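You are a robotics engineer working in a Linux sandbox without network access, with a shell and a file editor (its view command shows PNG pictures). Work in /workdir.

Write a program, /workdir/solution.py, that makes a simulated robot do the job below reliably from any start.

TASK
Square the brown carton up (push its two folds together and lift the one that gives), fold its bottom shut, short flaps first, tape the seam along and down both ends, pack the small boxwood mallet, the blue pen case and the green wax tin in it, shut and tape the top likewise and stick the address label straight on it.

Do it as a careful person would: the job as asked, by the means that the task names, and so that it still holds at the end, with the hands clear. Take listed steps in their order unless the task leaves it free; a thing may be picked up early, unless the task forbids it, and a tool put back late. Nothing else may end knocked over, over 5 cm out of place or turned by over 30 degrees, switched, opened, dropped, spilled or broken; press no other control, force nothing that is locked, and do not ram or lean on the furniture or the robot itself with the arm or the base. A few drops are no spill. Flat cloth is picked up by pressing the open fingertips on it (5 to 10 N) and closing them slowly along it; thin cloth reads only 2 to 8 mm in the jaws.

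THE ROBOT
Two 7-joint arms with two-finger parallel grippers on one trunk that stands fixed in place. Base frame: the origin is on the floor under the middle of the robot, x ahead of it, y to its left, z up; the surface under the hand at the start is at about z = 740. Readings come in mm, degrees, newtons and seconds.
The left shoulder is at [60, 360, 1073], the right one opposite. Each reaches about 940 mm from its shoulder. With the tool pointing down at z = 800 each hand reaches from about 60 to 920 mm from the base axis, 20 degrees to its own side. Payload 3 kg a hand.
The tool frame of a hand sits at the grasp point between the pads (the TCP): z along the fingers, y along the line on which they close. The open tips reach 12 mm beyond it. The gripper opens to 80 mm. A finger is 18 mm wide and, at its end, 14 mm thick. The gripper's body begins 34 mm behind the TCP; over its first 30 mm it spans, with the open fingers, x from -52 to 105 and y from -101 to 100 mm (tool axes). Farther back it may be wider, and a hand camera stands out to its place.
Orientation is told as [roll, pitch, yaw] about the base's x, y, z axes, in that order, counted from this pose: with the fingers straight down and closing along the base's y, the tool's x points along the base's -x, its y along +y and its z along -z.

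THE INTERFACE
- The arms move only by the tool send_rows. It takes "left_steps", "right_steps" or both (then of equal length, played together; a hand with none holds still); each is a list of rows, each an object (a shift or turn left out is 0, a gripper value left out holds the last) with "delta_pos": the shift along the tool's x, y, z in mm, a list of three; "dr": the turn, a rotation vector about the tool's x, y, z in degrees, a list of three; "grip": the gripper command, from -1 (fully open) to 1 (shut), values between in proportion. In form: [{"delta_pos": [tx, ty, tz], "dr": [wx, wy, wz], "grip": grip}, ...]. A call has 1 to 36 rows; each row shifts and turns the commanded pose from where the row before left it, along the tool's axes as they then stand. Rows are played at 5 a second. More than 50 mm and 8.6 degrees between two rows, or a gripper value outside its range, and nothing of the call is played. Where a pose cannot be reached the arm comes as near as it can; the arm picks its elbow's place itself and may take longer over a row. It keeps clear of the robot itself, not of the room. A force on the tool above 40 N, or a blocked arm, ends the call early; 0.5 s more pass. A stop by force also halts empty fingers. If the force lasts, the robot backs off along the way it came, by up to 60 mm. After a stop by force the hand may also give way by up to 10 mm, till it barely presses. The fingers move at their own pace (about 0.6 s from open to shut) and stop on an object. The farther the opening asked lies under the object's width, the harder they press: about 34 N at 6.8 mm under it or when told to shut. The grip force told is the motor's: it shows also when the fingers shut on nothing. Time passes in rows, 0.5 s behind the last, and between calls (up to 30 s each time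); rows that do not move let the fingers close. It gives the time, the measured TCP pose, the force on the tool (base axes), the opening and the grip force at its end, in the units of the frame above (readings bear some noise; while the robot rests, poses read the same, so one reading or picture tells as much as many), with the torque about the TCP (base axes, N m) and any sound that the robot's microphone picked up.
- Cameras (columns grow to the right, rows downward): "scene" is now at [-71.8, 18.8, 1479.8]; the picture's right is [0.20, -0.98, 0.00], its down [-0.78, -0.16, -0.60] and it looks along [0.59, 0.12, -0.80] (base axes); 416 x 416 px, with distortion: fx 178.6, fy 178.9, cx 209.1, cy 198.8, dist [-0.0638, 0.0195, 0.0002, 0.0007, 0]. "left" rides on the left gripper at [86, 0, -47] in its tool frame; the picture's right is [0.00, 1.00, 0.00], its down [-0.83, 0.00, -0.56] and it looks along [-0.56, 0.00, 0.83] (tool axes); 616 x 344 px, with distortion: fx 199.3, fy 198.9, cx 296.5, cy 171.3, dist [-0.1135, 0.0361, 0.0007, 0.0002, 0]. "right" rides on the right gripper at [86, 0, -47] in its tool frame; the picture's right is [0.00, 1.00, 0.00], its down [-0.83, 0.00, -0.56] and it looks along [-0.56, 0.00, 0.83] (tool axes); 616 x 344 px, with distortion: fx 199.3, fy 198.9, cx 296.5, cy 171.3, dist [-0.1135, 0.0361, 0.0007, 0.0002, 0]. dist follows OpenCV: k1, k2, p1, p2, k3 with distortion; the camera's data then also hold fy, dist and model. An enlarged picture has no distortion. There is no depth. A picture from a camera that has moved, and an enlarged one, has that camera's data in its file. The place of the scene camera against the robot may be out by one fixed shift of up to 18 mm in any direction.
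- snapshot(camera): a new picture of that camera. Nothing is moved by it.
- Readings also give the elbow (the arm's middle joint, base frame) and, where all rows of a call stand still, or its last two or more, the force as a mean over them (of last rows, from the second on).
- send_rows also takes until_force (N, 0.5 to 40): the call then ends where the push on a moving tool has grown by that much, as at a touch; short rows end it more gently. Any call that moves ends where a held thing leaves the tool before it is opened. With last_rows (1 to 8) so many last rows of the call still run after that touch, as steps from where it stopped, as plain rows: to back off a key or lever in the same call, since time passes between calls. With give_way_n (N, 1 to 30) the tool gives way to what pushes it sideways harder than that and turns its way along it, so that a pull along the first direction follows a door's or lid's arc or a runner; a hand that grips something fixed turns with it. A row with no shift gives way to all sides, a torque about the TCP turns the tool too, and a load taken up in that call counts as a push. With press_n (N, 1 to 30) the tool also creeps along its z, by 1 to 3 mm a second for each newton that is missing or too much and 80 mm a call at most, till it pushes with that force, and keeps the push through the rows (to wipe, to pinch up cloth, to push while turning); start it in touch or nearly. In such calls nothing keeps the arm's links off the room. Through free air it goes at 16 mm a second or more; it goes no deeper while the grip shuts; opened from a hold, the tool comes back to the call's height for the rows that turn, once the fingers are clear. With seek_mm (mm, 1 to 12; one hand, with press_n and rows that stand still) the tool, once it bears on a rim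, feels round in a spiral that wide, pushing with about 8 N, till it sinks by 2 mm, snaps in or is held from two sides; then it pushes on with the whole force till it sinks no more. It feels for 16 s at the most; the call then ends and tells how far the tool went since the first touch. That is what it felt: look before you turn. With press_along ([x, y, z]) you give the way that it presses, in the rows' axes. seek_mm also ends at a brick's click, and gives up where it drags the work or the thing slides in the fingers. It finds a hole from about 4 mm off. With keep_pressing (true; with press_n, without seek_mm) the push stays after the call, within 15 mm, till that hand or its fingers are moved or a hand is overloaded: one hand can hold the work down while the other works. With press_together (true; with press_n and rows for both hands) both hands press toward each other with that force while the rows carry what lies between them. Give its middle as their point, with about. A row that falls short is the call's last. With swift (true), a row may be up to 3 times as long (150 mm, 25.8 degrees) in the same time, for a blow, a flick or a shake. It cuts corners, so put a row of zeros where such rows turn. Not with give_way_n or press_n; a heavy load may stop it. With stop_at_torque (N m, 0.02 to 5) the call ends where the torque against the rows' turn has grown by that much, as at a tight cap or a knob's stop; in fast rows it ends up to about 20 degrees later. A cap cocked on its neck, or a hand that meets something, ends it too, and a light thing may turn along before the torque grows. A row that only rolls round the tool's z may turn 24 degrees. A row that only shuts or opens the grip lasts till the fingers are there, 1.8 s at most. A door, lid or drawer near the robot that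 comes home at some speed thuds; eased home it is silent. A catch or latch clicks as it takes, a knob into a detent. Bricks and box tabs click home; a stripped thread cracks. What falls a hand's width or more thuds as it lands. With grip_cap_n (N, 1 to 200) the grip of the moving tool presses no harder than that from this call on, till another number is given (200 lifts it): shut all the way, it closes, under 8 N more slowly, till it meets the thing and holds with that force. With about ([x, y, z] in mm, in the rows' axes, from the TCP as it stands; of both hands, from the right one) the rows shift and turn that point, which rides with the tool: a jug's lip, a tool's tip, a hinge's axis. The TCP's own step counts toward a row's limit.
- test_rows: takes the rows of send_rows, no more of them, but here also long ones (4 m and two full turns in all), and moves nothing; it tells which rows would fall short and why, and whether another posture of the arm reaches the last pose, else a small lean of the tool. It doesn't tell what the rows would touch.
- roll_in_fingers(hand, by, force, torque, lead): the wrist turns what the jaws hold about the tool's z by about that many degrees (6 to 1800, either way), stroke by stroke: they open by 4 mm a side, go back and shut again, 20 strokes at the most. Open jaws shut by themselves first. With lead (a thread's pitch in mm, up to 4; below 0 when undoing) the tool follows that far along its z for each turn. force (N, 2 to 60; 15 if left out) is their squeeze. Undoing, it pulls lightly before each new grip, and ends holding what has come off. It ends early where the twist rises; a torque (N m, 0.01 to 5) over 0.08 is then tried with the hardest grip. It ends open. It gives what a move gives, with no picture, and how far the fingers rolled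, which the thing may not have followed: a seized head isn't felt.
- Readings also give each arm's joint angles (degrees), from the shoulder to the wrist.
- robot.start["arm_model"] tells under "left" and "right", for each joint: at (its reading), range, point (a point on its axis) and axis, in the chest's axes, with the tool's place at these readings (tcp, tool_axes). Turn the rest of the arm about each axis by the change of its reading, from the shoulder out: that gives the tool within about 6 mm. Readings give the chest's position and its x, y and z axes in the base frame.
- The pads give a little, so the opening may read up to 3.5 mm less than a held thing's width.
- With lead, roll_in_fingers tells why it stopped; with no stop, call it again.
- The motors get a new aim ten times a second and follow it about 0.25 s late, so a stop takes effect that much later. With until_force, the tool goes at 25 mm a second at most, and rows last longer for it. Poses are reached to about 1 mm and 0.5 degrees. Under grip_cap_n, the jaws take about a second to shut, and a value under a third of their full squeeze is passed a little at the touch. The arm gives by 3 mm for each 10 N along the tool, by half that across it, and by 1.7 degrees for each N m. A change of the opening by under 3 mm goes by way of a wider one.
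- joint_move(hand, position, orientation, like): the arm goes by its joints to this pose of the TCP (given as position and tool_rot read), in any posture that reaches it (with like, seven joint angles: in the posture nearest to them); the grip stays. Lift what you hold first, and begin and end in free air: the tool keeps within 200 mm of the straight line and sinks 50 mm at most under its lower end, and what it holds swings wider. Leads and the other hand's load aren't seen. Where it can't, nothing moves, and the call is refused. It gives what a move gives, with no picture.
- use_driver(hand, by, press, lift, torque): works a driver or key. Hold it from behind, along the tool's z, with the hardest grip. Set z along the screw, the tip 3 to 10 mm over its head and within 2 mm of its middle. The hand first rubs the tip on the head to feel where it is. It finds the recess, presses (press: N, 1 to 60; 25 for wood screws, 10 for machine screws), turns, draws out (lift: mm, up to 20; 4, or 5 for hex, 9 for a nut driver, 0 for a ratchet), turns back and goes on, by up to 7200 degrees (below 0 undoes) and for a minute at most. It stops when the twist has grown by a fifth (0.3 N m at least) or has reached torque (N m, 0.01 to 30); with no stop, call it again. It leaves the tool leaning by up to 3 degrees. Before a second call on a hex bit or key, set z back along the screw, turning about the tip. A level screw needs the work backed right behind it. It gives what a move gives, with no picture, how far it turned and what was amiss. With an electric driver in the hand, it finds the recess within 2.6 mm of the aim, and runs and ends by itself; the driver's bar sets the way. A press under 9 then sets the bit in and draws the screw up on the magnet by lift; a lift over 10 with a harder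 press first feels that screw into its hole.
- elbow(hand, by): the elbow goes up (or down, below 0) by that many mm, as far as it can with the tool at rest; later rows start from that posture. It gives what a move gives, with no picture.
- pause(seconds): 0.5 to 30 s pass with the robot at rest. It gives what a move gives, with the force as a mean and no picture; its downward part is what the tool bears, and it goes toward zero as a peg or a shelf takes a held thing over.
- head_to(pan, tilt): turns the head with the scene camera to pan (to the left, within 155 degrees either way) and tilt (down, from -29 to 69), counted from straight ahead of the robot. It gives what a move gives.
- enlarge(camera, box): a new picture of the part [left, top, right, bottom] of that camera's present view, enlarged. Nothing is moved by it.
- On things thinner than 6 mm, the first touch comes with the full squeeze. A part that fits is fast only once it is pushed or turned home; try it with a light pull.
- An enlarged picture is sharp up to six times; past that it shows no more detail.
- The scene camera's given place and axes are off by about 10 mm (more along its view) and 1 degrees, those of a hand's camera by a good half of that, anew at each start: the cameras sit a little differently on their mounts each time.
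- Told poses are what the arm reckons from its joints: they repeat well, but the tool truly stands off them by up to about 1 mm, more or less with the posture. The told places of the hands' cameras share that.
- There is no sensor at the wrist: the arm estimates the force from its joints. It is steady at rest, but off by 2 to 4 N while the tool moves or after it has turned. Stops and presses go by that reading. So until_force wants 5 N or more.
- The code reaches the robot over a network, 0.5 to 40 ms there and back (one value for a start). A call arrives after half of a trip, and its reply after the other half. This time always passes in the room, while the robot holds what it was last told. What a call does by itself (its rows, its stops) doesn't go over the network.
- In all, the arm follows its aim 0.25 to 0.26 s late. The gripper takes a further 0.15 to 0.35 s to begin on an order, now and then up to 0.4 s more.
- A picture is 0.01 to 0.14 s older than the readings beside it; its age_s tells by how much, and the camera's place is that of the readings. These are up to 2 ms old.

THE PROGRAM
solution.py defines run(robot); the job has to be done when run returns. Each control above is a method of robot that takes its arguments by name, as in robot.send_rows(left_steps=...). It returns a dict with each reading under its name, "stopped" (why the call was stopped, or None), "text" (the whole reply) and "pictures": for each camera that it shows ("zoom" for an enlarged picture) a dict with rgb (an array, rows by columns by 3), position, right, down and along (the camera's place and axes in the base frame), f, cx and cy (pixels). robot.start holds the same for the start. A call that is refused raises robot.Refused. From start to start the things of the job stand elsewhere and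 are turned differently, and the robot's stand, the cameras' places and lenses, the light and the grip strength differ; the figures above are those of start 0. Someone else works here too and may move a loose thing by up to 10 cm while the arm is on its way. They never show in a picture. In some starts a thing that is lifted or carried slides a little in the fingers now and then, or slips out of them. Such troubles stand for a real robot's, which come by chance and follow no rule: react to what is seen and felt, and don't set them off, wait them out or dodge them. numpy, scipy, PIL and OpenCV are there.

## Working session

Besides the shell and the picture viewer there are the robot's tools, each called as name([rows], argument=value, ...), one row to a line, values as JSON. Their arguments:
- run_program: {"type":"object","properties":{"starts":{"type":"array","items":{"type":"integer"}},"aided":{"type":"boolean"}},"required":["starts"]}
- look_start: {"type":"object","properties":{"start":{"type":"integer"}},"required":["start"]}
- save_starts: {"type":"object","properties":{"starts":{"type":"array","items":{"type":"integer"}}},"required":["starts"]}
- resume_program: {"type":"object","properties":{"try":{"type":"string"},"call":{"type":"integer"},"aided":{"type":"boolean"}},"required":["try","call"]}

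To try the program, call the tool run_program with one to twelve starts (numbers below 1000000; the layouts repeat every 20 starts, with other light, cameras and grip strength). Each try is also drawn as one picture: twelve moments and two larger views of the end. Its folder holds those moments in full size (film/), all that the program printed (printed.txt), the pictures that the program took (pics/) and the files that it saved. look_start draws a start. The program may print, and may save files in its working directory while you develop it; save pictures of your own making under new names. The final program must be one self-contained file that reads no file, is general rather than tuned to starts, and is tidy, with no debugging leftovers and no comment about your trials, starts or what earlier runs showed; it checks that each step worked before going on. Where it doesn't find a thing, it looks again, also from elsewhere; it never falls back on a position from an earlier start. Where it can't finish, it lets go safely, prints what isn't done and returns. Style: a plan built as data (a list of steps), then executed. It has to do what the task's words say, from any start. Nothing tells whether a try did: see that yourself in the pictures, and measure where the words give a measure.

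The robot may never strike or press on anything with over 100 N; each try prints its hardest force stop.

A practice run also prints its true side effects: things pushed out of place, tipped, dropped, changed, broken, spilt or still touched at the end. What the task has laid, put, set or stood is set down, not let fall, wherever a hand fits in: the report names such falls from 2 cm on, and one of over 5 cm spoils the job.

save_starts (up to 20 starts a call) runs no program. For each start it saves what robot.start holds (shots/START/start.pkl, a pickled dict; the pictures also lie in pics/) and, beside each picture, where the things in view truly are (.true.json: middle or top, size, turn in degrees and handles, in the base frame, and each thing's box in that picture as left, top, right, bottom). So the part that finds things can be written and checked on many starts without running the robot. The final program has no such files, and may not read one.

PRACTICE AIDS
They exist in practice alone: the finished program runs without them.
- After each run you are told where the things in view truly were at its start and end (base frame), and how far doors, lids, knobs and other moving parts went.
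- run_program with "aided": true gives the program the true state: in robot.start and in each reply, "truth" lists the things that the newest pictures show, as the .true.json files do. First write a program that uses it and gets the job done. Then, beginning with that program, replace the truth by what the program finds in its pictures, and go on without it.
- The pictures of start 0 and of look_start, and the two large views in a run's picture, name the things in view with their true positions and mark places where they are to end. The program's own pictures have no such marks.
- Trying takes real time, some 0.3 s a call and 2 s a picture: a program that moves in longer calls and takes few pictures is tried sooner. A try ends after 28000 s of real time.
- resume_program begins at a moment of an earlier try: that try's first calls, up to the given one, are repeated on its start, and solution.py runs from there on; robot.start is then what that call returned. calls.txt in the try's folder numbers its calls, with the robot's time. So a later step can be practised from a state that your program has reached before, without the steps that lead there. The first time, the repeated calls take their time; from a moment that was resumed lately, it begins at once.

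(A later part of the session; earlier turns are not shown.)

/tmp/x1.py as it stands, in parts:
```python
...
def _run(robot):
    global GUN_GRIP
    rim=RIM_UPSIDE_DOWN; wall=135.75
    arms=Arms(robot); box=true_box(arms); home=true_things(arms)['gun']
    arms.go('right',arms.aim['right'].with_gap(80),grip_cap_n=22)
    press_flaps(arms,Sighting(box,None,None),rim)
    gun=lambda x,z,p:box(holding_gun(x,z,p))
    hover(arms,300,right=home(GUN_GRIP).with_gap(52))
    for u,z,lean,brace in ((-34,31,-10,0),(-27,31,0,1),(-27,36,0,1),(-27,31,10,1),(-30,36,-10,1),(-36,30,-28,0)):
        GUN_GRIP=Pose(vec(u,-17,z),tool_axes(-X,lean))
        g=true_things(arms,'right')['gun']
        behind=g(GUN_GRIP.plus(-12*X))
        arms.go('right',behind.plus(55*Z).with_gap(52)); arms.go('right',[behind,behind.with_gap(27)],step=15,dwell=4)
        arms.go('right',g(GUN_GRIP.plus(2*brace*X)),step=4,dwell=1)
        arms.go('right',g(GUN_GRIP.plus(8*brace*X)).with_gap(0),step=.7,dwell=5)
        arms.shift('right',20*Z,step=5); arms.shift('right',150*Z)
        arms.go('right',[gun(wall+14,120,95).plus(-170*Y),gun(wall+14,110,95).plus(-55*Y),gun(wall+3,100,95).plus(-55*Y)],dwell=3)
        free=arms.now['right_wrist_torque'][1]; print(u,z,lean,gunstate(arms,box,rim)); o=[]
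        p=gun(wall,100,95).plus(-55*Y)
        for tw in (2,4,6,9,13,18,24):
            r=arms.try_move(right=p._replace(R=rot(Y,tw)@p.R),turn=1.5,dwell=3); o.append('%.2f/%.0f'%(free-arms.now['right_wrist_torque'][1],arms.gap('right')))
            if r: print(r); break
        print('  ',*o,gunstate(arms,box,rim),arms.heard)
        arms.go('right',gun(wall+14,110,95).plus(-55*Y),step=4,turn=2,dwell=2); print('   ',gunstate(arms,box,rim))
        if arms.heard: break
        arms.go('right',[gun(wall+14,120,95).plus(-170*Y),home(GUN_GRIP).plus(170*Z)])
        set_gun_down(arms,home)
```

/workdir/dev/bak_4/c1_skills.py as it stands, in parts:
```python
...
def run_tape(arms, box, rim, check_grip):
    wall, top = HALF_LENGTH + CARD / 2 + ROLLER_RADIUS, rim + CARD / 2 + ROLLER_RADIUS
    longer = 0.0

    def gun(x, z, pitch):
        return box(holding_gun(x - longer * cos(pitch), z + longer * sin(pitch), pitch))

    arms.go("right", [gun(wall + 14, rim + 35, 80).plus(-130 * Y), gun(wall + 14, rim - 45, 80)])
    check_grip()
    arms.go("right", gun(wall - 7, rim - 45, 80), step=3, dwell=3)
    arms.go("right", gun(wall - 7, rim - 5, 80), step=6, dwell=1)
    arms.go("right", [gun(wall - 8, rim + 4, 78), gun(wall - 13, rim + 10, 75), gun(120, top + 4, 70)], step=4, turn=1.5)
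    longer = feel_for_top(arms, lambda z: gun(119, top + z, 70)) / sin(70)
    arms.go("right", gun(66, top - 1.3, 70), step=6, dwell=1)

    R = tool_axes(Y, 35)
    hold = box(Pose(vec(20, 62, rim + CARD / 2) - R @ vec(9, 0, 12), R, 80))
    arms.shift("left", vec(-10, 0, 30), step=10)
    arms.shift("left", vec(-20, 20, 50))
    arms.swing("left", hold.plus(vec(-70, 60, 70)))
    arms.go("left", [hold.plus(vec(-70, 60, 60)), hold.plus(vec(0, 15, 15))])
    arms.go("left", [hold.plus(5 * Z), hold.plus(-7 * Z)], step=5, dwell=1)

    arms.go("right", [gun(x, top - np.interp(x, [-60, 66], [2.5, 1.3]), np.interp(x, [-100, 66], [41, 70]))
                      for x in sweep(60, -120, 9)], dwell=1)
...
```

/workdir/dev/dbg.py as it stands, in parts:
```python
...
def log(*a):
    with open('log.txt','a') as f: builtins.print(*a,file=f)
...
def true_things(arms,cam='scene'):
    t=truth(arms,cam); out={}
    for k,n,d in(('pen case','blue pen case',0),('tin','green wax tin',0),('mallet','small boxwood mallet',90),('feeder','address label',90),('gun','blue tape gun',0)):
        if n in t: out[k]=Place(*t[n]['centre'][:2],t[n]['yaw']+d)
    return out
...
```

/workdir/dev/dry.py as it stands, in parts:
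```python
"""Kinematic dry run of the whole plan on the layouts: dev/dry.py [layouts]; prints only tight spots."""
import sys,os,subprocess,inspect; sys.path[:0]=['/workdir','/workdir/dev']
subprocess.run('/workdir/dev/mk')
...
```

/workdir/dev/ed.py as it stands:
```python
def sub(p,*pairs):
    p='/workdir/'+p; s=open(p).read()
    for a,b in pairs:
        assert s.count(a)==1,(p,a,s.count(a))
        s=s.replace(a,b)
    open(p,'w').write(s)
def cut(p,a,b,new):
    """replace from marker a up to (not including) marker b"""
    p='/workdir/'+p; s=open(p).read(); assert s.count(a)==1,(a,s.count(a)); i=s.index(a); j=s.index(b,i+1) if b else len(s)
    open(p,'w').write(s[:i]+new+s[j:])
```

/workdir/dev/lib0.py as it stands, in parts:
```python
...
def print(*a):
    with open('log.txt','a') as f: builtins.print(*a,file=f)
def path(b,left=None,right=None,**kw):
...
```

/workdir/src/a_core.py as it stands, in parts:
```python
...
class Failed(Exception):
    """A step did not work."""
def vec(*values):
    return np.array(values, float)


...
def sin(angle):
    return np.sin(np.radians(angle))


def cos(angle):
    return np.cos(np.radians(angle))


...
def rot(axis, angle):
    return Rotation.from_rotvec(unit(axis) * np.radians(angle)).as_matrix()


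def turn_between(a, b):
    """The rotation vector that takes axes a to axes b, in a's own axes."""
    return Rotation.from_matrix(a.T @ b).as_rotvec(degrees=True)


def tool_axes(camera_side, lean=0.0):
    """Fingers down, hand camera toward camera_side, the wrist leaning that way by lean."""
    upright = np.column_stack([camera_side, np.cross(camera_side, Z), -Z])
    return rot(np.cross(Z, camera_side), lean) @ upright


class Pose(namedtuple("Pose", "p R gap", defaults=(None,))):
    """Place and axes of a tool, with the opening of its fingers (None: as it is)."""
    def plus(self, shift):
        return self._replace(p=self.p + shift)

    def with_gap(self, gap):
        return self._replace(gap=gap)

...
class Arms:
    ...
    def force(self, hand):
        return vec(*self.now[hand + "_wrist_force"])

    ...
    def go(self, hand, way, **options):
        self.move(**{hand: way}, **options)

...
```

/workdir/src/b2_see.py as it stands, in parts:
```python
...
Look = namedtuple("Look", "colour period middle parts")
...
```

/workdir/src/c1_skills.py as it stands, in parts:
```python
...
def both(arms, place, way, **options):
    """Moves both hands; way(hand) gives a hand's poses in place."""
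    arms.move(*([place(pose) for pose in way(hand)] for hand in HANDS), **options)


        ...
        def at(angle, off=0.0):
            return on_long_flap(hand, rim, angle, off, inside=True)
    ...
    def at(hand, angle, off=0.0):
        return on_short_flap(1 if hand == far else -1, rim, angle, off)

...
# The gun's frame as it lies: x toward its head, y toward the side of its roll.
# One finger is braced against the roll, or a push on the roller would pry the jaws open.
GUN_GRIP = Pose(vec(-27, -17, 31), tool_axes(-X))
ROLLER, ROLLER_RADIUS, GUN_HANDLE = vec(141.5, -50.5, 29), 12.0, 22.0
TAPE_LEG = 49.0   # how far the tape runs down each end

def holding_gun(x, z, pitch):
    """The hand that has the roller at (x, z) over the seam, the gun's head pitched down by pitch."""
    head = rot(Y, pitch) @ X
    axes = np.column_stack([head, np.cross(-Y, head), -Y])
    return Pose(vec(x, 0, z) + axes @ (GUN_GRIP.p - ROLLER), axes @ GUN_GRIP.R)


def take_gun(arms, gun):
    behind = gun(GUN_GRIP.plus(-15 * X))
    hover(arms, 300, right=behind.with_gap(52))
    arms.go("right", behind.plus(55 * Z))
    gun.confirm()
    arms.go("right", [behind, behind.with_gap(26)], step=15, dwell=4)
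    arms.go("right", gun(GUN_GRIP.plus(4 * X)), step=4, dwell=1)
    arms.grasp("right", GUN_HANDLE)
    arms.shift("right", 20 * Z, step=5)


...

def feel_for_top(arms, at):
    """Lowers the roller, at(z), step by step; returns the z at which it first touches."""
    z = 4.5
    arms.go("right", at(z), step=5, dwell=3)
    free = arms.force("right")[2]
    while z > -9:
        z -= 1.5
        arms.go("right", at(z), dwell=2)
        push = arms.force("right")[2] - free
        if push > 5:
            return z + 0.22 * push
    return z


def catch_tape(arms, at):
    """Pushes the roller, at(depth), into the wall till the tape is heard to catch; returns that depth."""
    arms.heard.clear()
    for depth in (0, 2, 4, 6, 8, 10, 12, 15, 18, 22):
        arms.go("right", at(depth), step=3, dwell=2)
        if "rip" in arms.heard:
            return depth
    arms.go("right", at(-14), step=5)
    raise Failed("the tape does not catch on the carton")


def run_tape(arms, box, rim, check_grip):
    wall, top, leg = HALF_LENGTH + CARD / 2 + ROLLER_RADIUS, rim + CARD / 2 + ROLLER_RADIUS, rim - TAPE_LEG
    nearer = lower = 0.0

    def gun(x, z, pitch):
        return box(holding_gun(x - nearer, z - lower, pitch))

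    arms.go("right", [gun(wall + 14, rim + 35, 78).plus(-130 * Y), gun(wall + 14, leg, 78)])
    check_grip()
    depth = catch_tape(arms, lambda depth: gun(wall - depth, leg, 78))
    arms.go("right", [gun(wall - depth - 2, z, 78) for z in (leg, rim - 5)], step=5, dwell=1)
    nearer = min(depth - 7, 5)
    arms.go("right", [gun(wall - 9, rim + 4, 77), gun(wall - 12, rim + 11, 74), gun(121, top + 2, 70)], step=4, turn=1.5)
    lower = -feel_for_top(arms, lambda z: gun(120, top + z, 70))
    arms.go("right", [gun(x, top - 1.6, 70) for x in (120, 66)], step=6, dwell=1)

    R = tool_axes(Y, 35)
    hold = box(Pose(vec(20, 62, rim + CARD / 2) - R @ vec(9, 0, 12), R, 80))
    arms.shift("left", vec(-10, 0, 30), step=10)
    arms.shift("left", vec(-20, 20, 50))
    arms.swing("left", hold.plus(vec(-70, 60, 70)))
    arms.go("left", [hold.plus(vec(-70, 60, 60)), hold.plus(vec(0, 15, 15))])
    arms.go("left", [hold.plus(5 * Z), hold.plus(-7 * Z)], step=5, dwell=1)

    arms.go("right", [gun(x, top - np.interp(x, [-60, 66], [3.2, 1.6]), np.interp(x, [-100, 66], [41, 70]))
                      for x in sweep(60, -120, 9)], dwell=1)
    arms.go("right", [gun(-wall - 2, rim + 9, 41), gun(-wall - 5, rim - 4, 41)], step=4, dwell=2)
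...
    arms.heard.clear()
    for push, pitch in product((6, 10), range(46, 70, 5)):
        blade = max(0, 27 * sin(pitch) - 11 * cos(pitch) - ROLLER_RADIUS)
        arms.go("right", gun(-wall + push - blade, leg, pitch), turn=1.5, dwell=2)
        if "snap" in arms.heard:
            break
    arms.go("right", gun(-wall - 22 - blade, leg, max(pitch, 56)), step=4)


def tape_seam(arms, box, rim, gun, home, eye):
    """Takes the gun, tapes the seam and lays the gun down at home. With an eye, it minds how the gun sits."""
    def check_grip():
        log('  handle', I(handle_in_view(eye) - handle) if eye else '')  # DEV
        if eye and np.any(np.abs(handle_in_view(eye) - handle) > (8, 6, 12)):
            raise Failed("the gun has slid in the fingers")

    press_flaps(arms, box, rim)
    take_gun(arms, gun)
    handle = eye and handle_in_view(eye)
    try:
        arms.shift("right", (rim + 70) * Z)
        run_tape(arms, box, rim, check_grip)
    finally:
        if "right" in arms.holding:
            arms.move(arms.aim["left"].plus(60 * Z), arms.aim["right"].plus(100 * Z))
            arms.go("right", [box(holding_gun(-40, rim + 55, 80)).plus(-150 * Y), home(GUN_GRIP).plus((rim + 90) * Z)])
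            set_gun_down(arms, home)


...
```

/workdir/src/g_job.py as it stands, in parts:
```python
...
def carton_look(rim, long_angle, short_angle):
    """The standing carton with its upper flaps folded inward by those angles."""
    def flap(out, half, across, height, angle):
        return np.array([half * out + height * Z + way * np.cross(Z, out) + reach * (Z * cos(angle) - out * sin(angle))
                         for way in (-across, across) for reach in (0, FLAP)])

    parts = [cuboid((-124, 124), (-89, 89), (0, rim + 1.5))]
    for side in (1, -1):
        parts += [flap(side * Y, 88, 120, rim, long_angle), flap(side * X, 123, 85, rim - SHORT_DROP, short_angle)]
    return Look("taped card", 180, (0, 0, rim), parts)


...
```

resume_program(try="059_start5", call=150, aided=true)

```text
start 5: the program ran to its end; ended at 332 s after 11 calls; force stops 0; side effects: order box back bottom is still touched; order box front bottom is still touched; picture: runs/064_start5/film.png
truly, at the start (base frame, mm): brown carton middle [561.0, -48.0, 742.0], turned -106.0 degrees; small boxwood mallet middle [375.0, 287.0, 765.0], turned 3.0 degrees; brown carton inside top [519.0, -35.0, 828.0], turned -106.0 degrees; blue pen case middle [613.0, 202.0, 752.0], turned 44.0 degrees; green wax tin middle [481.0, 262.0, 752.0], turned 55.0 degrees; address label middle [742.0, 199.0, 815.0], turned -77.0 degrees; brown carton front bottom flap middle [471.0, -21.0, 742.0], turned to 0.0 degrees (shut 90.0, open 0.0); brown carton left bottom flap middle [485.0, 11.0, 749.0], turned to 0.0 degrees (shut 90.0, open 0.0); brown carton back bottom flap middle [423.0, -184.0, 752.0], turned to 0.0 degrees (shut 90.0, open 0.0); label feeder middle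 [767.0, 204.0, 777.0], turned -77.0 degrees; brown carton left wall middle [571.0, -14.0, 749.0], turned to 2.0 degrees (shut 90.0, open 0.0); brown carton back wall middle [513.0, -211.0, 752.0], turned to 178.0 degrees (shut 90.0, open 0.0); brown carton left top flap middle [658.0, -39.0, 749.0], turned to 0.0 degrees (shut 90.0, open 0.0); brown carton front top flap middle [651.0, -74.0, 742.0], turned to 0.0 degrees (shut 90.0, open 0.0); brown carton back top flap middle [603.0, -237.0, 752.0], turned to 0.0 degrees (shut 90.0, open 0.0)
truly, at the end (base frame, mm): brown carton middle [549.0, 75.0, 876.0], turned -180.0 degrees; small boxwood mallet middle [375.0, 287.0, 765.0], turned 3.0 degrees; brown carton inside top [549.0, -12.0, 921.0], turned -180.0 degrees; blue pen case middle [605.0, 306.0, 752.0], turned 31.0 degrees; green wax tin middle [481.0, 262.0, 752.0], turned 55.0 degrees; address label middle [742.0, 199.0, 815.0], turned -77.0 degrees; brown carton right bottom flap middle [471.0, -12.0, 923.0], turned to 90.0 degrees (shut 90.0, open 0.0); brown carton right wall middle [428.0, -12.0, 876.0], turned to 89.9 degrees (shut 90.0, open 0.0); brown carton front bottom flap middle [549.0, 32.0, 927.0], turned to 90.3 degrees (shut 90.0, open 0.0); brown carton back bottom flap middle [550.0, -55.0, 927.0], turned to 90.3 degrees (shut 90.0, open 0.0); brown carton back wall middle [550.0, -99.0, 876.0], turned to 90.1 degrees (shut 90.0, open 0.0); brown carton right top flap middle [428.0, -12.0, 786.0], turned to -0.0 degrees (shut 90.0, open 0.0); brown carton back top flap middle [550.0, -97.0, 783.0], turned to 1.9 degrees (shut 90.0, open 0.0); brown carton front top flap middle [549.0, 75.0, 783.0], turned to 0.1 degrees (shut 90.0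, open 0.0); blue tape gun middle [544.0, -445.0, 769.0], turned 21.0 degrees; label feeder middle [767.0, 204.0, 777.0], turned -77.0 degrees
truly, parts that move: brown carton front bottom flap turns from 90 (shut) to 0 (open) degrees: 0 at the start, 0 to 90.3 on the way, 90.3 at the end; brown carton left bottom flap turns from 90 (shut) to 0 (open) degrees: 0 at the start, 0 to 90 on the way, 90 at the end; brown carton back bottom flap turns from 90 (shut) to 0 (open) degrees: 0 at the start, 0 to 90.3 on the way, 90.3 at the end; brown carton left wall turns from 90 (shut) to 0 (open) degrees: 2 at the start, 2 to 89.9 on the way, 89.9 at the end; brown carton back wall turns from 90 (shut) to 0 (open) degrees: 178 at the start, 90.1 to 178 on the way, 90.1 at the end; brown carton left top flap turns from 90 (shut) to 0 (open) degrees: 0 at the start, 0 to 0 on the way, 0 at the end; brown carton front top flap turns from 90 (shut) to 0 (open) degrees: 0 at the start, 0 to 0.8 on the way, 0.1 at the end; brown carton back top flap turns from 90 (shut) to 0 (open) degrees: 0 at the start, 0 to 2 on the way, 1.9 at the end
```

```bash
cd /workdir && tail -1 runs/064_start5/log.txt; python3 - <<'E'
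s=open('/tmp/x1.py').read()
s=s.replace("g=true_things(arms,'right')['gun']","g=home").replace("home=true_things(arms)['gun']\n    arms.go","home=true_things(arms)['gun']\n    arms.go")
s=s.replace("        g=home\n","        g=true_things(arms).get('gun') or true_things(arms,'right').get('gun',home)\n")
open('/tmp/x1.py','w').write(s)
E
tail -4 runs/064_start5/log.txt | cut -c1-200
```

```text
FAIL crash KeyError('gun') ['_run:1987']
8 swing t329 lF[1,2,17] r[422,-350,1120] F[-2,0,-1] g80 q[19,-37,-15,145,-10,71,-34] C[549,75,876]y-180t90 
9 hover t331 lF[2,0,15] r[525,-470,1040] F[-1,0,-3] g52 
10 swing t332 lF[0,1,17] r[525,-470,1040] F[0,0,0] g52 q[-9,-10,-4,134,-1,56,-34] 
FAIL crash KeyError('gun') ['_run:1987']
```

```bash
cd /workdir && dev/mk /tmp/x1.py
```

```text
(no output)
```

resume_program(try="059_start5", call=150, aided=true)

```text
start 5: the program ran to its end; ended at 603 s after 137 calls; force stops 0; side effects: order box back bottom is still touched; order box front bottom is still touched; picture: runs/065_start5/film.png
truly, at the start (base frame, mm): brown carton middle [561.0, -48.0, 742.0], turned -106.0 degrees; small boxwood mallet middle [375.0, 287.0, 765.0], turned 3.0 degrees; brown carton inside top [519.0, -35.0, 828.0], turned -106.0 degrees; blue pen case middle [613.0, 202.0, 752.0], turned 44.0 degrees; green wax tin middle [481.0, 262.0, 752.0], turned 55.0 degrees; address label middle [742.0, 199.0, 815.0], turned -77.0 degrees; brown carton front bottom flap middle [471.0, -21.0, 742.0], turned to 0.0 degrees (shut 90.0, open 0.0); brown carton left bottom flap middle [485.0, 11.0, 749.0], turned to 0.0 degrees (shut 90.0, open 0.0); brown carton back bottom flap middle [423.0, -184.0, 752.0], turned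 to 0.0 degrees (shut 90.0, open 0.0); label feeder middle [767.0, 204.0, 777.0], turned -77.0 degrees; brown carton left wall middle [571.0, -14.0, 749.0], turned to 2.0 degrees (shut 90.0, open 0.0); brown carton back wall middle [513.0, -211.0, 752.0], turned to 178.0 degrees (shut 90.0, open 0.0); brown carton left top flap middle [658.0, -39.0, 749.0], turned to 0.0 degrees (shut 90.0, open 0.0); brown carton front top flap middle [651.0, -74.0, 742.0], turned to 0.0 degrees (shut 90.0, open 0.0); brown carton back top flap middle [603.0, -237.0, 752.0], turned to 0.0 degrees (shut 90.0, open 0.0)
truly, at the end (base frame, mm): brown carton middle [547.0, 73.0, 876.0], turned 179.0 degrees; small boxwood mallet middle [375.0, 287.0, 765.0], turned 3.0 degrees; blue pen case middle [605.0, 306.0, 752.0], turned 31.0 degrees; green wax tin middle [481.0, 262.0, 752.0], turned 55.0 degrees; address label middle [742.0, 199.0, 815.0], turned -77.0 degrees; brown carton right bottom flap middle [464.0, -13.0, 924.0], turned to 89.6 degrees (shut 90.0, open 0.0); brown carton back bottom flap middle [539.0, -57.0, 931.0], turned to 85.0 degrees (shut 90.0, open 0.0); brown carton front bottom flap middle [546.0, 30.0, 931.0], turned to 85.3 degrees (shut 90.0, open 0.0); brown carton right wall middle [420.0, -11.0, 876.0], turned to 88.1 degrees (shut 90.0, open 0.0); brown carton back wall middle [538.0, -100.0, 876.0], turned to 91.9 degrees (shut 90.0, open 0.0); brown carton right top flap middle [421.0, -11.0, 787.0], turned to -0.0 degrees (shut 90.0, open 0.0); brown carton back top flap middle [538.0, -99.0, 783.0], turned to 1.3 degrees (shut 90.0, open 0.0); brown carton front top flap middle [547.0, 73.0, 783.0], turned to 0.4 degrees (shut 90.0, open 0.0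); blue tape gun middle [550.0, -441.0, 769.0], turned 21.0 degrees; label feeder middle [767.0, 204.0, 777.0], turned -77.0 degrees; leaflet middle [856.0, -318.0, 873.0], turned -93.0 degrees
truly, parts that move: brown carton front bottom flap turns from 90 (shut) to 0 (open) degrees: 0 at the start, 0 to 90.3 on the way, 85.3 at the end; brown carton left bottom flap turns from 90 (shut) to 0 (open) degrees: 0 at the start, 0 to 90 on the way, 90 at the end; brown carton back bottom flap turns from 90 (shut) to 0 (open) degrees: 0 at the start, 0 to 90.3 on the way, 85 at the end; brown carton left wall turns from 90 (shut) to 0 (open) degrees: 2 at the start, 2 to 89.9 on the way, 89.9 at the end; brown carton back wall turns from 90 (shut) to 0 (open) degrees: 178 at the start, 90.1 to 178 on the way, 91.9 at the end; brown carton left top flap turns from 90 (shut) to 0 (open) degrees: 0 at the start, 0 to 0 on the way, 0 at the end; brown carton front top flap turns from 90 (shut) to 0 (open) degrees: 0 at the start, -0.3 to 0.8 on the way, 0.4 at the end; brown carton back top flap turns from 90 (shut) to 0 (open) degrees: 0 at the start, 0 to 3 on the way, 1.3 at the end
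-34 31 -10 x3.4 z-87.6 T0.20 F[ 1.8 -3.1] gap22.0 c[ 2  0 27] h[-91 -17  28] C550.0 
   0.64/22 0.80/22 0.84/23 0.80/24 0.88/25 0.91/28 1.33/30 x-56.5 z-56.2 T-1.13 F[10.6 -2.3] gap29.6 c[-1 13 26] h[-84 -35  31] C549.0  []
    x12.6 z-77.3 T0.07 F[ 3.3 -2.6] gap22.0 c[11  1 25] h[-82 -18  31] C549.0 
-27 31 0 x4.0 z-88.0 T0.21 F[ 4.3 -1.4] gap22.0 c[ 2  0 29] h[-92 -17  29] C549.0 
   0.25/22 0.62/22 0.73/23 0.70/24 0.94/25 1.34/26 1.42/29 x-53.2 z-57.9 T-1.21 F[13.1  0.2] gap29.2 c[ 1 11 27] h[-81 -36  36] C549.0  []
    x13.5 z-77.6 T0.32 F[ 5.  -1.5] gap22.0 c[13  0 26] h[-80 -18  36] C549.0 
-27 36 0 x4.0 z-88.4 T0.45 F[ 3.5 -0.8] gap22.0 c[ 0  0 29] h[-93 -17  30] C549.0 
   0.12/22 0.66/22 0.91/22 0.92/23 1.19/24 1.49/26 1.70/29 x-52.9 z-58.0 T-1.25 F[12.5 -0.3] gap28.8 c[ 1 10 27] h[-83 -35  36] C549.0  []
    x14.3 z-78.2 T0.29 F[ 3.5 -1. ] gap22.0 c[11  0 27] h[-82 -17  34] C549.0 
-27 31 10 x4.2 z-87.9 T0.32 F[ 2.2 -1.5] gap22.0 c[ 1  0 29] h[-93 -17  30] C549.0 
   0.05/22 0.54/22 0.62/22 0.83/23 1.02/24 1.24/26 1.63/28 x-52.0 z-57.8 T-1.31 F[ 9.1 -1.7] gap28.0 c[ 1  9 30] h[-83 -34  25] C549.0  []
    x14.8 z-77.5 T0.44 F[ 0.8 -2.9] gap22.0 c[11  0 32] h[-83 -17  24] C549.0 
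-30 36 -10 x5.2 z-87.2 T0.13 F[ 5.1 -1.3] gap22.0 c[ 0  0 27] h[-94 -17  28] C549.0 
   -0.14/22 -0.09/22 0.47/22 0.84/23 0.75/24 0.72/26 1.23/28 x-53.1 z-56.4 T-1.10 F[13.3 -0.2] gap28.2 c[-2 10 24] h[-86 -33  38] C549.0  []
    x15.1 z-77.3 T0.21 F[ 3.7 -1.2] gap22.0 c[ 8  0 23] h[-85 -17  35] C549.0 
-36 30 -28 x2.0 z-86.7 T0.33 F[ 1.4 -0.2] gap22.0 c[-3  0 -4] h[-79 -17  51] C549.0 
   0.15/22 0.34/22 0.52/23 0.44/23 0.64/24 0.60/26 0.68/28 x-61.7 z-54.6 T-0.35 F[ 8.3 -0.9] gap28.0 c[-4 13 -1] h[-75 -30  46] C546.0  []
    x12.5 z-76.6 T0.25 F[3. 0.] gap22.0 c[10  0  4] h[-77 -17  39] C547.0
```

```bash
cd /workdir; python3 - <<'E'
import sys; sys.path.insert(0,'dev')
from ed import *
sub('src/c1_skills.py',("""# One finger is braced against the roll, or a push on the roller would pry the jaws open.
GUN_GRIP = Pose(vec(-27, -17, 31), tool_axes(-X))""","""# A push on the roller pries the jaws open, so they hold right at the roll, which then comes to bear on a finger.
GUN_GRIP = Pose(vec(-27, -17, 34), tool_axes(-X))"""),
("""    arms.go("right", gun(GUN_GRIP.plus(4 * X)), step=4, dwell=1)
""","""    arms.go("right", gun(GUN_GRIP.plus(X)), step=4)
    arms.go("right", gun(GUN_GRIP.plus(6 * X)).with_gap(0), step=0.7)
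"""),
('''    """Pushes the roller, at(depth), into the wall till the tape is heard to catch; returns that depth."""
    arms.heard.clear()
    for depth in (0, 2, 4, 6, 8, 10, 12, 15, 18, 22):
        arms.go("right", at(depth), step=3, dwell=2)
        if "rip" in arms.heard:
            return depth
    arms.go("right", at(-14), step=5)
''','''    """Pushes and twists the roller, at(depth, twist), into the wall till the tape is heard to catch; returns both."""
    arms.heard.clear()
    for push in (*product((3, 6, 9), [0]), *product([9], range(2, 22, 3))):
        arms.go("right", at(*push), step=3, turn=1.5, dwell=2)
        if "rip" in arms.heard:
            return push
    arms.go("right", at(-14, 0), step=5, turn=3)
'''))
cut('src/c1_skills.py','    nearer = lower = 0.0','    R = tool_axes(Y, 35)','''    longer = 0.0

    def gun(x, z, pitch, twist=0.0):
        pose = holding_gun(x - longer * cos(pitch), z + longer * sin(pitch), pitch)
        return box(pose._replace(R=rot(Y, twist) @ pose.R))

    arms.go("right", [gun(wall + 14, rim + 35, 80).plus(-130 * Y), gun(wall + 14, leg, 80)])
    check_grip()
    depth, twist = catch_tape(arms, lambda depth, twist: gun(wall - depth, leg, 80, twist))
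    arms.go("right", [gun(wall - depth - 2, z, 80, twist) for z in (leg, rim - 5)], step=5, dwell=1)
    arms.go("right", [gun(wall - 9, rim + 4, 78), gun(wall - 13, rim + 12, 75), gun(120, top + 4, 70)], step=4, turn=1.5)
    longer = feel_for_top(arms, lambda z: gun(118, top + z, 70), 5 + 0.4 * twist) / sin(70)
    arms.go("right", [gun(x, top - 1.6, 70) for x in (118, 66)], step=6, dwell=1)

''')
sub('src/c1_skills.py',('''def feel_for_top(arms, at):
    """Lowers the roller, at(z), step by step; returns the z at which it first touches."""
    z = 4.5
''','''def feel_for_top(arms, at, z):
    """Lowers the roller, at(z), step by step; returns the z at which it first touches."""
'''),
("gun(120, top + 4, 70)","gun(120, top + 4 + 0.4 * twist, 70)"),
("""arms.aim["right"].plus(100 * Z))
            arms.go("right", [box(holding_gun(-40, rim + 55, 80)).plus(-150 * Y),""","""arms.aim["right"].plus(125 * Z))
            arms.go("right", [box(holding_gun(-40, rim + 85, 80)).plus(-150 * Y),"""),
("TAPE_LEG = 49.0","TAPE_LEG = 47.0"))
E
cat dev/gunlib.py > /tmp/x1.py; echo "def _run(robot): tape_test(robot,22,dx=3)" >> /tmp/x1.py; dev/mk /tmp/x1.py
```

```text
(no output)
```

resume_program(try="059_start5", call=150, aided=true)

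```text
start 5: the program ran to its end; ended at 451 s after 75 calls; force stops 1, the hardest at 45 N; side effects: none; picture: runs/066_start5/film.png
truly, at the start (base frame, mm): brown carton middle [561.0, -48.0, 742.0], turned -106.0 degrees; small boxwood mallet middle [375.0, 287.0, 765.0], turned 3.0 degrees; brown carton inside top [519.0, -35.0, 828.0], turned -106.0 degrees; blue pen case middle [613.0, 202.0, 752.0], turned 44.0 degrees; green wax tin middle [481.0, 262.0, 752.0], turned 55.0 degrees; address label middle [742.0, 199.0, 815.0], turned -77.0 degrees; brown carton front bottom flap middle [471.0, -21.0, 742.0], turned to 0.0 degrees (shut 90.0, open 0.0); brown carton left bottom flap middle [485.0, 11.0, 749.0], turned to 0.0 degrees (shut 90.0, open 0.0); brown carton back bottom flap middle [423.0, -184.0, 752.0], turned to 0.0 degrees (shut 90.0, open 0.0); label feeder middle [767.0, 204.0, 777.0], turned -77.0 degrees; brown carton left wall middle [571.0, -14.0, 749.0], turned to 2.0 degrees (shut 90.0, open 0.0); brown carton back wall middle [513.0, -211.0, 752.0], turned to 178.0 degrees (shut 90.0, open 0.0); brown carton left top flap middle [658.0, -39.0, 749.0], turned to 0.0 degrees (shut 90.0, open 0.0); brown carton front top flap middle [651.0, -74.0, 742.0], turned to 0.0 degrees (shut 90.0, open 0.0); brown carton back top flap middle [603.0, -237.0, 752.0], turned to 0.0 degrees (shut 90.0, open 0.0)
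truly, at the end (base frame, mm): brown carton middle [550.0, 79.0, 876.0], turned -180.0 degrees; small boxwood mallet middle [375.0, 287.0, 765.0], turned 3.0 degrees; brown carton inside top [551.0, -8.0, 921.0], turned -180.0 degrees; blue pen case middle [605.0, 306.0, 752.0], turned 31.0 degrees; green wax tin middle [481.0, 262.0, 752.0], turned 55.0 degrees; address label middle [742.0, 199.0, 815.0], turned -77.0 degrees; brown carton back wall middle [551.0, -95.0, 876.0], turned to 90.2 degrees (shut 90.0, open 0.0); brown carton back bottom flap middle [551.0, -52.0, 927.0], turned to 90.1 degrees (shut 90.0, open 0.0); brown carton front bottom flap middle [551.0, 36.0, 927.0], turned to 90.3 degrees (shut 90.0, open 0.0); blue tape gun middle [567.0, -437.0, 769.0], turned 22.0 degrees; brown carton right bottom flap middle [472.0, -9.0, 923.0], turned to 90.0 degrees (shut 90.0, open 0.0); brown carton right wall middle [429.0, -9.0, 876.0], turned to 89.8 degrees (shut 90.0, open 0.0); brown carton back top flap middle [551.0, -95.0, 783.0], turned to 0.2 degrees (shut 90.0, open 0.0); brown carton left bottom flap middle [629.0, -8.0, 923.0], turned to 90.0 degrees (shut 90.0, open 0.0)
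truly, parts that move: brown carton front bottom flap turns from 90 (shut) to 0 (open) degrees: 0 at the start, 0 to 90.3 on the way, 90.3 at the end; brown carton left bottom flap turns from 90 (shut) to 0 (open) degrees: 0 at the start, 0 to 90 on the way, 90 at the end; brown carton back bottom flap turns from 90 (shut) to 0 (open) degrees: 0 at the start, 0 to 90.3 on the way, 90.1 at the end; brown carton left wall turns from 90 (shut) to 0 (open) degrees: 2 at the start, 2 to 89.9 on the way, 89.8 at the end; brown carton back wall turns from 90 (shut) to 0 (open) degrees: 178 at the start, 90.1 to 178 on the way, 90.2 at the end; brown carton left top flap turns from 90 (shut) to 0 (open) degrees: 0 at the start, 0 to 0 on the way, 0 at the end; brown carton front top flap turns from 90 (shut) to 0 (open) degrees: 0 at the start, 0 to 5.3 on the way, 2 at the end; brown carton back top flap turns from 90 (shut) to 0 (open) degrees: 0 at the start, 0 to 2 on the way, 0.2 at the end
29] h[-92 -17  29] C549.0 
x-1.2 z-48.0 T0.10 F[ 4.8 -4.6] gap22.0 c[ 0  0 28] h[-93 -17  29] C549.0 
x-1.7 z-48.0 T-0.38 F[ 6.2 -3.5] gap22.0 c[ 1  0 28] h[-92 -17  29] C549.0 
x-6.6 z-48.1 T-0.61 F[ 7. -2.] gap22.4 c[ 1  1 29] h[-93 -19  30] C549.0  rip
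x-9.2 z-6.4 T-0.44 F[ 6.9 -3.1] gap22.6 c[ 1  2 28] h[-92 -20  30] C549.0  rip
x-12.1 z17.1 T0.32 F[ 4.4 -3.4] gap22.0 c[ 2  0 28] h[-92 -17  30] C549.0 
x-14.3 z18.4 T0.31 F[ 5.  -3.8] gap22.0 c[ 2  0 27] h[-92 -18  30] C549.0 
x-14.7 z16.8 T0.23 F[ 4.5 -3.2] gap22.0 c[ 2  0 29] h[-92 -17  30] C549.0 
x-14.8 z15.2 T0.24 F[ 3.2 -2.8] gap22.0 c[ 2  1 28] h[-92 -17  30] C549.0 
x-14.8 z13.8 T0.24 F[ 3.3 -2. ] gap22.0 c[ 2  0 29] h[-91 -17  30] C549.0 
x-13.4 z12.9 T0.04 F[ 4.1 -1.2] gap22.0 c[ 2  0 29] h[-92 -17  30] C549.0 
x-12.2 z11.6 T-0.14 F[ 5.3 -2. ] gap22.0 c[ 2  0 29] h[-92 -18  30] C549.0 
x-11.2 z10.6 T-0.22 F[ 5.6 -0.1] gap22.0 c[ 2  0 29] h[-91 -17  30] C549.0  rip
x-10.7 z9.5 T-0.36 F[6.4 1.5] gap22.0 c[ 2  0 28] h[-92 -18  30] C549.0 
x-61.1 z11.8 T-0.27 F[4.  5.2] gap23.6 c[ 1  3 28] h[-90 -24  30] C549.0  rip
x-250.1 z7.0 T-0.07 F[ 2.5 -1.5] gap23.2 c[ 2  3 29] h[-91 -22  30] C549.0  rip, rip, rip, rip
x-267.1 z-2.2 T-0.89 F[3.4 8.5] gap24.4 c[ 0  4 28] h[-90 -26  32] C549.0 
x-256.6 z-4.3 T-0.85 F[3.8 7.8] gap24.8 c[ 0  5 27] h[-89 -27  33] C549.0  rip
x-252.8 z-41.0 T-1.68 F[2.2 8.3] gap31.8 c[-1 13 25] h[-78 -40  41] C549.0 
x-251.4 z-40.9 T-1.60 F[1.4 6.8] gap32.8 c[-2 14 25] h[-77 -41  43] C549.0 
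x-253.1 z-40.9 T-1.75 F[0.4 9.8] gap34.0 c[-2 15 25] h[-75 -43  43] C549.0 
x-254.1 z-40.9 T-1.85 F[ 1.7 12.8] gap35.4 c[-2 17 24] h[-73 -43  46] C549.0 
x-255.9 z-39.1 T-2.22 F[-3.9 17.9] gap36.4 c[-3 18 23] h[-71 -44  47] C549.0 
x-257.4 z-37.0 T-2.51 F[-13.   29.8] gap37.2 c[-3 18 23] h[-70 -45  48] C549.0 
x-255.3 z-50.4 T-0.28 F[2.3 0.4] gap35.6 c[-3 17 23] h[-72 -43  48] C549.0 
x-253.8 z-46.4 T-0.91 F[2.3 5.1] gap35.6 c[-3 17 23] h[-71 -43  49] C549.0 
x-258.6 z-42.9 T-1.30 F[-12.8  13.1] gap35.6 c[-3 17 23] h[-71 -44  49] C549.0 
x-260.6 z-40.3 T-1.83 F[-20.4  22.5] gap36.0 c[-4 18 21] h[-70 -43  51] C549.0 
x-257.1 z-36.3 T-0.52 F[1.7 4.6] gap35.6 c[-2 17 21] h[-70 -43  53] C550.0 
x-258.3 z85.7 T0.44 F[ 1.2 -6. ] gap29.2 c[26  4 26] h[-60 -25  53] C550.0  snap
x9.1 z114.0 T0.18 F[-0.7 -6. ] gap28.8 c[27  4 26] h[-59 -25  53] C550.0 
x4.9 z-136.7 T-0.13 F[-0.7 -3.4] gap24.2 c[29  0 27] h[-62 -15  46] C550.0 
x5.0 z-160.8 T-0.11 F[ 0.8 -1.7] gap22.0 c[29  0 38] h[-64 -17  40] C550.0
```

```bash
cd /workdir && python3 - <<'E'
import glob,re,collections,numpy as np
D=collections.defaultdict(list)
for d in sorted(glob.glob('runs/059_start*')):
    up=False
    for l in open(d+'/log.txt'):
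        if l.startswith('=='): title=l.strip()
        if 'states' in l: st=re.findall(r'\(.*\)',l)[0]
        if 'seen box' in l and 'err [' in l:
            D[('bottom' in title or 'stand' in title or 'turn' in title and '90' in st,st)].append((d[-1],eval(l.split('err')[1])))
for k,v in D.items():
    a=np.array([x[1] for x in v]); print(k,len(a),a.mean(0).round(1),a.min(0),a.max(0),{s:e[0] for s,e in v})
E
```

```text
(True, '(0, 0)') 5 [-2.3 -1.1  0.1] [-3.2 -2.7 -0.2] [-0.6  0.1  0.8] {'0': -3.2, '1': -0.6, '2': -3.1, '5': -1.4, '8': -3.2}
(True, '(-50, 0)') 5 [-3.3 -1.5 -0.7] [-5.7 -2.3 -1.1] [-1.7 -0.3 -0.4] {'0': -5.7, '1': -1.7, '2': -3.7, '5': -1.9, '8': -3.5}
(True, '(-50, 66)') 5 [-0.4 -1.1 -0.4] [-2.5 -2.2 -0.9] [1.1 0.6 0.1] {'0': -2.5, '1': 1.1, '2': -1.1, '5': 0.9, '8': -0.4}
(True, '(45, 87)') 5 [ 1.8  0.  -0.3] [ 0.5 -1.4 -0.7] [3.3 0.7 0.1] {'0': 0.5, '1': 2.3, '2': 1.1, '5': 3.3, '8': 1.6}
(True, '(90, 90)') 8 [ 2.1 -0.3 -0.2] [ 1.2 -1.4 -0.6] [4.  0.3 0. ] {'0': 1.3, '2': 1.5, '5': 4.0, '8': 1.9}
(False, '(0, 0)') 4 [2.8 0.5 0. ] [ 0.9 -0.9 -0.9] [4.7 2.2 0.5] {'0': 0.9, '2': 1.7, '5': 4.7, '8': 4.1}
(False, '(-50, 0)') 16 [ 2.9 -0.4  0.3] [ 1.7 -2.  -0.5] [4.4 0.7 0.6] {'0': 1.7, '2': 2.5, '5': 4.3, '8': 3.5}
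(False, '(-50, 66)') 3 [ 2.7 -0.8  0.1] [ 2.  -2.1 -0.3] [3.4 0.2 0.5] {'0': 2.0, '5': 3.4, '8': 2.8}
(False, '(45, 87)') 3 [ 3.3 -0.2  0.1] [ 1.8 -1.5  0. ] [4.4 0.9 0.2] {'0': 1.8, '5': 4.4, '8': 3.7}
(False, '(90, 90)') 9 [3.7 0.  0.1] [ 1.6 -0.9  0.1] [5.4 0.9 0.2] {'0': 2.2, '5': 5.3, '8': 3.9}
```

```bash
cd /workdir && python3 - <<'E'
import json
for s in (0,5,8):
    R=[json.loads(l) for l in open(f'runs/059_start{s}/replies.jsonl')]
    print([(t['name'][13:],t['centre']) for t in R[-1]['truth'] if 'top flap' in t['name'] or 'label' in t['name']])
E
python3 - <<'E'
import sys; sys.path.insert(0,'/workdir/dev')
from ed import *
sub('src/g_job.py',("""    return Look("taped card", 180, (0, 0, rim), parts)""","""    return Look("taped card", 180, (0, 0, rim), [part + 2.5 * X for part in parts])   # the near edges are rounded off"""))
cut('src/c1_skills.py','def feel_for_top','def catch_tape','''def feel_for_top(arms, at, z):
    """Lowers the roller, at(z), step by step till the wrist gives; returns the z at which it first touches."""
    arms.go("right", at(z), step=5, dwell=3)
    free, axes = arms.force("right")[2], arms.pose("right").R
    while z > -9:
        z -= 1.2
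        arms.go("right", at(z), dwell=2)
        push = max(arms.force("right")[2] - free, abs(turn_between(axes, arms.pose("right").R)[2]) / 0.075)
        log('  top %.1f' % z, '%.1f' % (arms.force("right")[2] - free), '%.2f' % turn_between(axes, arms.pose("right").R)[2])  # DEV
        if push > 4.5:
            return z + 0.25 * push
    raise Failed("the roller does not meet the carton")


''')
sub('src/c1_skills.py',("""    arms.go("right", [gun(-wall - 2, rim + 9, 41), gun(-wall - 5, rim - 4, 41)], step=4, dwell=2)
    arms.go("right", gun(-wall + 6, rim - 6, 41), step=3, dwell=2)
    arms.go("right", gun(-wall + 6, leg, 41), step=5, dwell=2)
""","""    arms.go("right", [gun(-wall + 3, top - 3, 41), gun(-wall - 10, top - 5, 41), gun(-wall - 10, rim - 3, 41)], step=4, dwell=1)
    arms.go("right", gun(-wall + 7, rim - 5, 41), step=3, dwell=1)
    arms.go("right", gun(-wall + 7, leg, 41), step=5, dwell=2)
"""),("product((6, 10)","product((7, 11)"),("gun(-wall - 22 - blade","gun(-wall - 18 - blade"))
E
cat dev/gunlib.py > /tmp/x1.py; echo "def _run(robot): tape_test(robot,19,dx=0)" >> /tmp/x1.py; sed -i 's/ C{c\[.centre.\]\[0\]}//' /tmp/x1.py dev/gunlib.py; dev/mk /tmp/x1.py
```

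```text
[('', [516.0, 14.0, 845.0]), ('', [596.0, 235.0, 777.0]), ('back top flap', [528.0, -72.0, 843.0]), ('left top flap', [444.0, -40.0, 839.0]), ('front top flap', [515.0, 15.0, 843.0])]
[('', [557.0, 36.0, 845.0]), ('back top flap', [557.0, -51.0, 843.0]), ('front top flap', [557.0, 37.0, 843.0]), ('left top flap', [478.0, -7.0, 839.0])]
[('', [477.0, 104.0, 845.0]), ('front top flap', [474.0, 106.0, 843.0]), ('left top flap', [395.0, 62.0, 839.0]), ('', [635.0, 304.0, 777.0]), ('right top flap', [553.0, 62.0, 839.0]), ('back top flap', [474.0, 19.0, 843.0])]
```

resume_program(try="059_start5", call=150, aided=true)

```text
start 5: the program ran to its end; ended at 373 s after 35 calls; force stops 0; side effects: none; picture: runs/067_start5/film.png
truly, at the start (base frame, mm): brown carton middle [561.0, -48.0, 742.0], turned -106.0 degrees; small boxwood mallet middle [375.0, 287.0, 765.0], turned 3.0 degrees; brown carton inside top [519.0, -35.0, 828.0], turned -106.0 degrees; blue pen case middle [613.0, 202.0, 752.0], turned 44.0 degrees; green wax tin middle [481.0, 262.0, 752.0], turned 55.0 degrees; address label middle [742.0, 199.0, 815.0], turned -77.0 degrees; brown carton front bottom flap middle [471.0, -21.0, 742.0], turned to 0.0 degrees (shut 90.0, open 0.0); brown carton left bottom flap middle [485.0, 11.0, 749.0], turned to 0.0 degrees (shut 90.0, open 0.0); brown carton back bottom flap middle [423.0, -184.0, 752.0], turned to 0.0 degrees (shut 90.0, open 0.0); label feeder middle [767.0, 204.0, 777.0], turned -77.0 degrees; brown carton left wall middle [571.0, -14.0, 749.0], turned to 2.0 degrees (shut 90.0, open 0.0); brown carton back wall middle [513.0, -211.0, 752.0], turned to 178.0 degrees (shut 90.0, open 0.0); brown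 carton left top flap middle [658.0, -39.0, 749.0], turned to 0.0 degrees (shut 90.0, open 0.0); brown carton front top flap middle [651.0, -74.0, 742.0], turned to 0.0 degrees (shut 90.0, open 0.0); brown carton back top flap middle [603.0, -237.0, 752.0], turned to 0.0 degrees (shut 90.0, open 0.0)
truly, at the end (base frame, mm): brown carton middle [546.0, 83.0, 876.0], turned -178.0 degrees; small boxwood mallet middle [375.0, 287.0, 765.0], turned 3.0 degrees; brown carton inside top [549.0, -4.0, 921.0], turned -178.0 degrees; blue pen case middle [605.0, 306.0, 752.0], turned 31.0 degrees; green wax tin middle [481.0, 262.0, 752.0], turned 55.0 degrees; address label middle [742.0, 199.0, 815.0], turned -77.0 degrees; brown carton back bottom flap middle [551.0, -58.0, 955.0], turned to 50.0 degrees (shut 90.0, open 0.0); brown carton front bottom flap middle [547.0, 50.0, 955.0], turned to 50.0 degrees (shut 90.0, open 0.0); brown carton back wall middle [552.0, -91.0, 876.0], turned to 90.1 degrees (shut 90.0, open 0.0); brown carton right bottom flap middle [470.0, -6.0, 925.0], turned to 87.3 degrees (shut 90.0, open 0.0); blue tape gun middle [569.0, -153.0, 769.0], turned -161.0 degrees; brown carton right wall middle [427.0, -8.0, 876.0], turned to 89.9 degrees (shut 90.0, open 0.0); brown carton back top flap middle [552.0, -90.0, 783.0], turned to 0.9 degrees (shut 90.0, open 0.0); brown carton front top flap middle [547.0, 82.0, 783.0], turned to 1.4 degrees (shut 90.0, open 0.0)
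truly, parts that move: brown carton front bottom flap turns from 90 (shut) to 0 (open) degrees: 0 at the start, 0 to 90.3 on the way, 50 at the end; brown carton left bottom flap turns from 90 (shut) to 0 (open) degrees: 0 at the start, 0 to 90 on the way, 87.3 at the end; brown carton back bottom flap turns from 90 (shut) to 0 (open) degrees: 0 at the start, 0 to 90.3 on the way, 50 at the end; brown carton left wall turns from 90 (shut) to 0 (open) degrees: 2 at the start, 2 to 89.9 on the way, 89.9 at the end; brown carton back wall turns from 90 (shut) to 0 (open) degrees: 178 at the start, 90.1 to 178 on the way, 90.1 at the end; brown carton left top flap turns from 90 (shut) to 0 (open) degrees: 0 at the start, 0 to 0 on the way, 0 at the end; brown carton front top flap turns from 90 (shut) to 0 (open) degrees: 0 at the start, 0 to 1.4 on the way, 1.4 at the end; brown carton back top flap turns from 90 (shut) to 0 (open) degrees: 0 at the start, 0 to 1.3 on the way, 0.9 at the end
x14.0 z-140.3 T-0.05 F[-1.1 -5.9] gap22.0 c[ 0  1 27] h[-93 -17  37] 
x14.1 z116.8 T0.04 F[-1.3 -6.4] gap22.0 c[ 0  1 25] h[-93 -17  40] 
x12.3 z-47.5 T0.25 F[ 2.4 -2.9] gap22.0 c[ 0  0 25] h[-93 -17  41] 
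x12.1 z77.5 T0.28 F[ 2.1 -5.1] gap22.0 c[ 0  0 26] h[-93 -17  40]
```

```bash
cd /workdir && tail -22 runs/067_start5/log.txt | cut -c1-230; grep handle runs/06[36]_start5/log.txt; head -3 runs/066_start5/printed.txt
```

```text
10 s t331 lF[1,0,14] r[512,-475,1039] F[1,0,-2] g52 C[549,79,876]y-180t90 bt:1 
11 s t333 lF[-1,0,16] r[510,-475,828] F[0,1,-3] g52 
12 s t337 lF[0,0,14] r[511,-474,773] F[1,-1,0] g27 
13 s t338 lF[1,0,13] r[526,-468,773] F[0,1,-1] g27 
14 s t341 lF[1,0,13] r[530,-467,773] F[-1,2,-2] g22 IN[-27,18,4] 
15 s t342 lF[1,0,14] r[530,-467,773] F[-1,1,-2] g22 
16 s t343 lF[1,0,14] r[531,-466,793] F[-1,0,-6] g22 SLID[-27,18,7] 
18 s t345 lF[1,-1,14] r[531,-468,1050] F[-1,0,-6] g22 
19 s t350 lF[-1,0,14] r[702,-14,1051] F[2,3,-3] g22 
  handle [22,11,0]
22 s t352 l[479,-10,997] F[1,0,-1] g61 r[701,-14,1176] F[2,2,-5] g22 bb:50 fb:50 lb:87 lt:0 rb:87 
23 s t356 r[517,-287,1132] F[1,1,0] g6 C[546,83,876]y-178t90 heard: thud / stopped in row 15 (right hand): the held thing left the tool; the commanded pose is now the measured one
24 s t357 l[478,-10,1035] F[2,1,-1] g61 
25 s t358 l[459,110,1063] F[2,-1,0] g80 
26 swing t359 l[459,109,1063] F[2,0,0] g80 q[15,-19,20,143,-8,43,63] 
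27 s t361 l[419,350,1121] F[0,-1,-2] g80 
28 swing t366 r[517,-287,1131] F[2,-1,-4] g0 q[6,1,-17,116,46,102,-140] 
29 s t368 r[724,-69,1018] F[-3,-2,-4] g80 
30 s t370 r[725,-70,937] F[-2,-2,-3] g80 
32 s t371 r[725,-70,1036] F[-2,-1,-4] g80 
33 s t373 l[420,350,1120] F[2,1,-2] g80 r[419,-350,1118] F[-3,0,-4] g80 
FAIL crash Failed('stopped in row 15 (right hand): the held thing left the tool; the commanded pose is now the measured one') ['_run:1978', 'tape_test:1973', 'tape_seam:952', 'go:281', 'move:278']
runs/063_start5/log.txt:  handle [1,3,-4]
runs/066_start5/log.txt:  handle [1,3,-2]
x13.4 z-139.6 T0.14 F[-0.9 -5.5] gap22.0 c[ 0  0 29] h[-93 -17  29] C549.0 
x14.2 z117.4 T0.39 F[ 2.1 -5.1] gap22.0 c[ 1  1 29] h[-93 -17  29] C549.0 
x18.0 z-48.1 T0.33 F[ 3.2 -6.1] gap22.0 c[ 1  0 28] h[-92 -17  29] C549.0 
```

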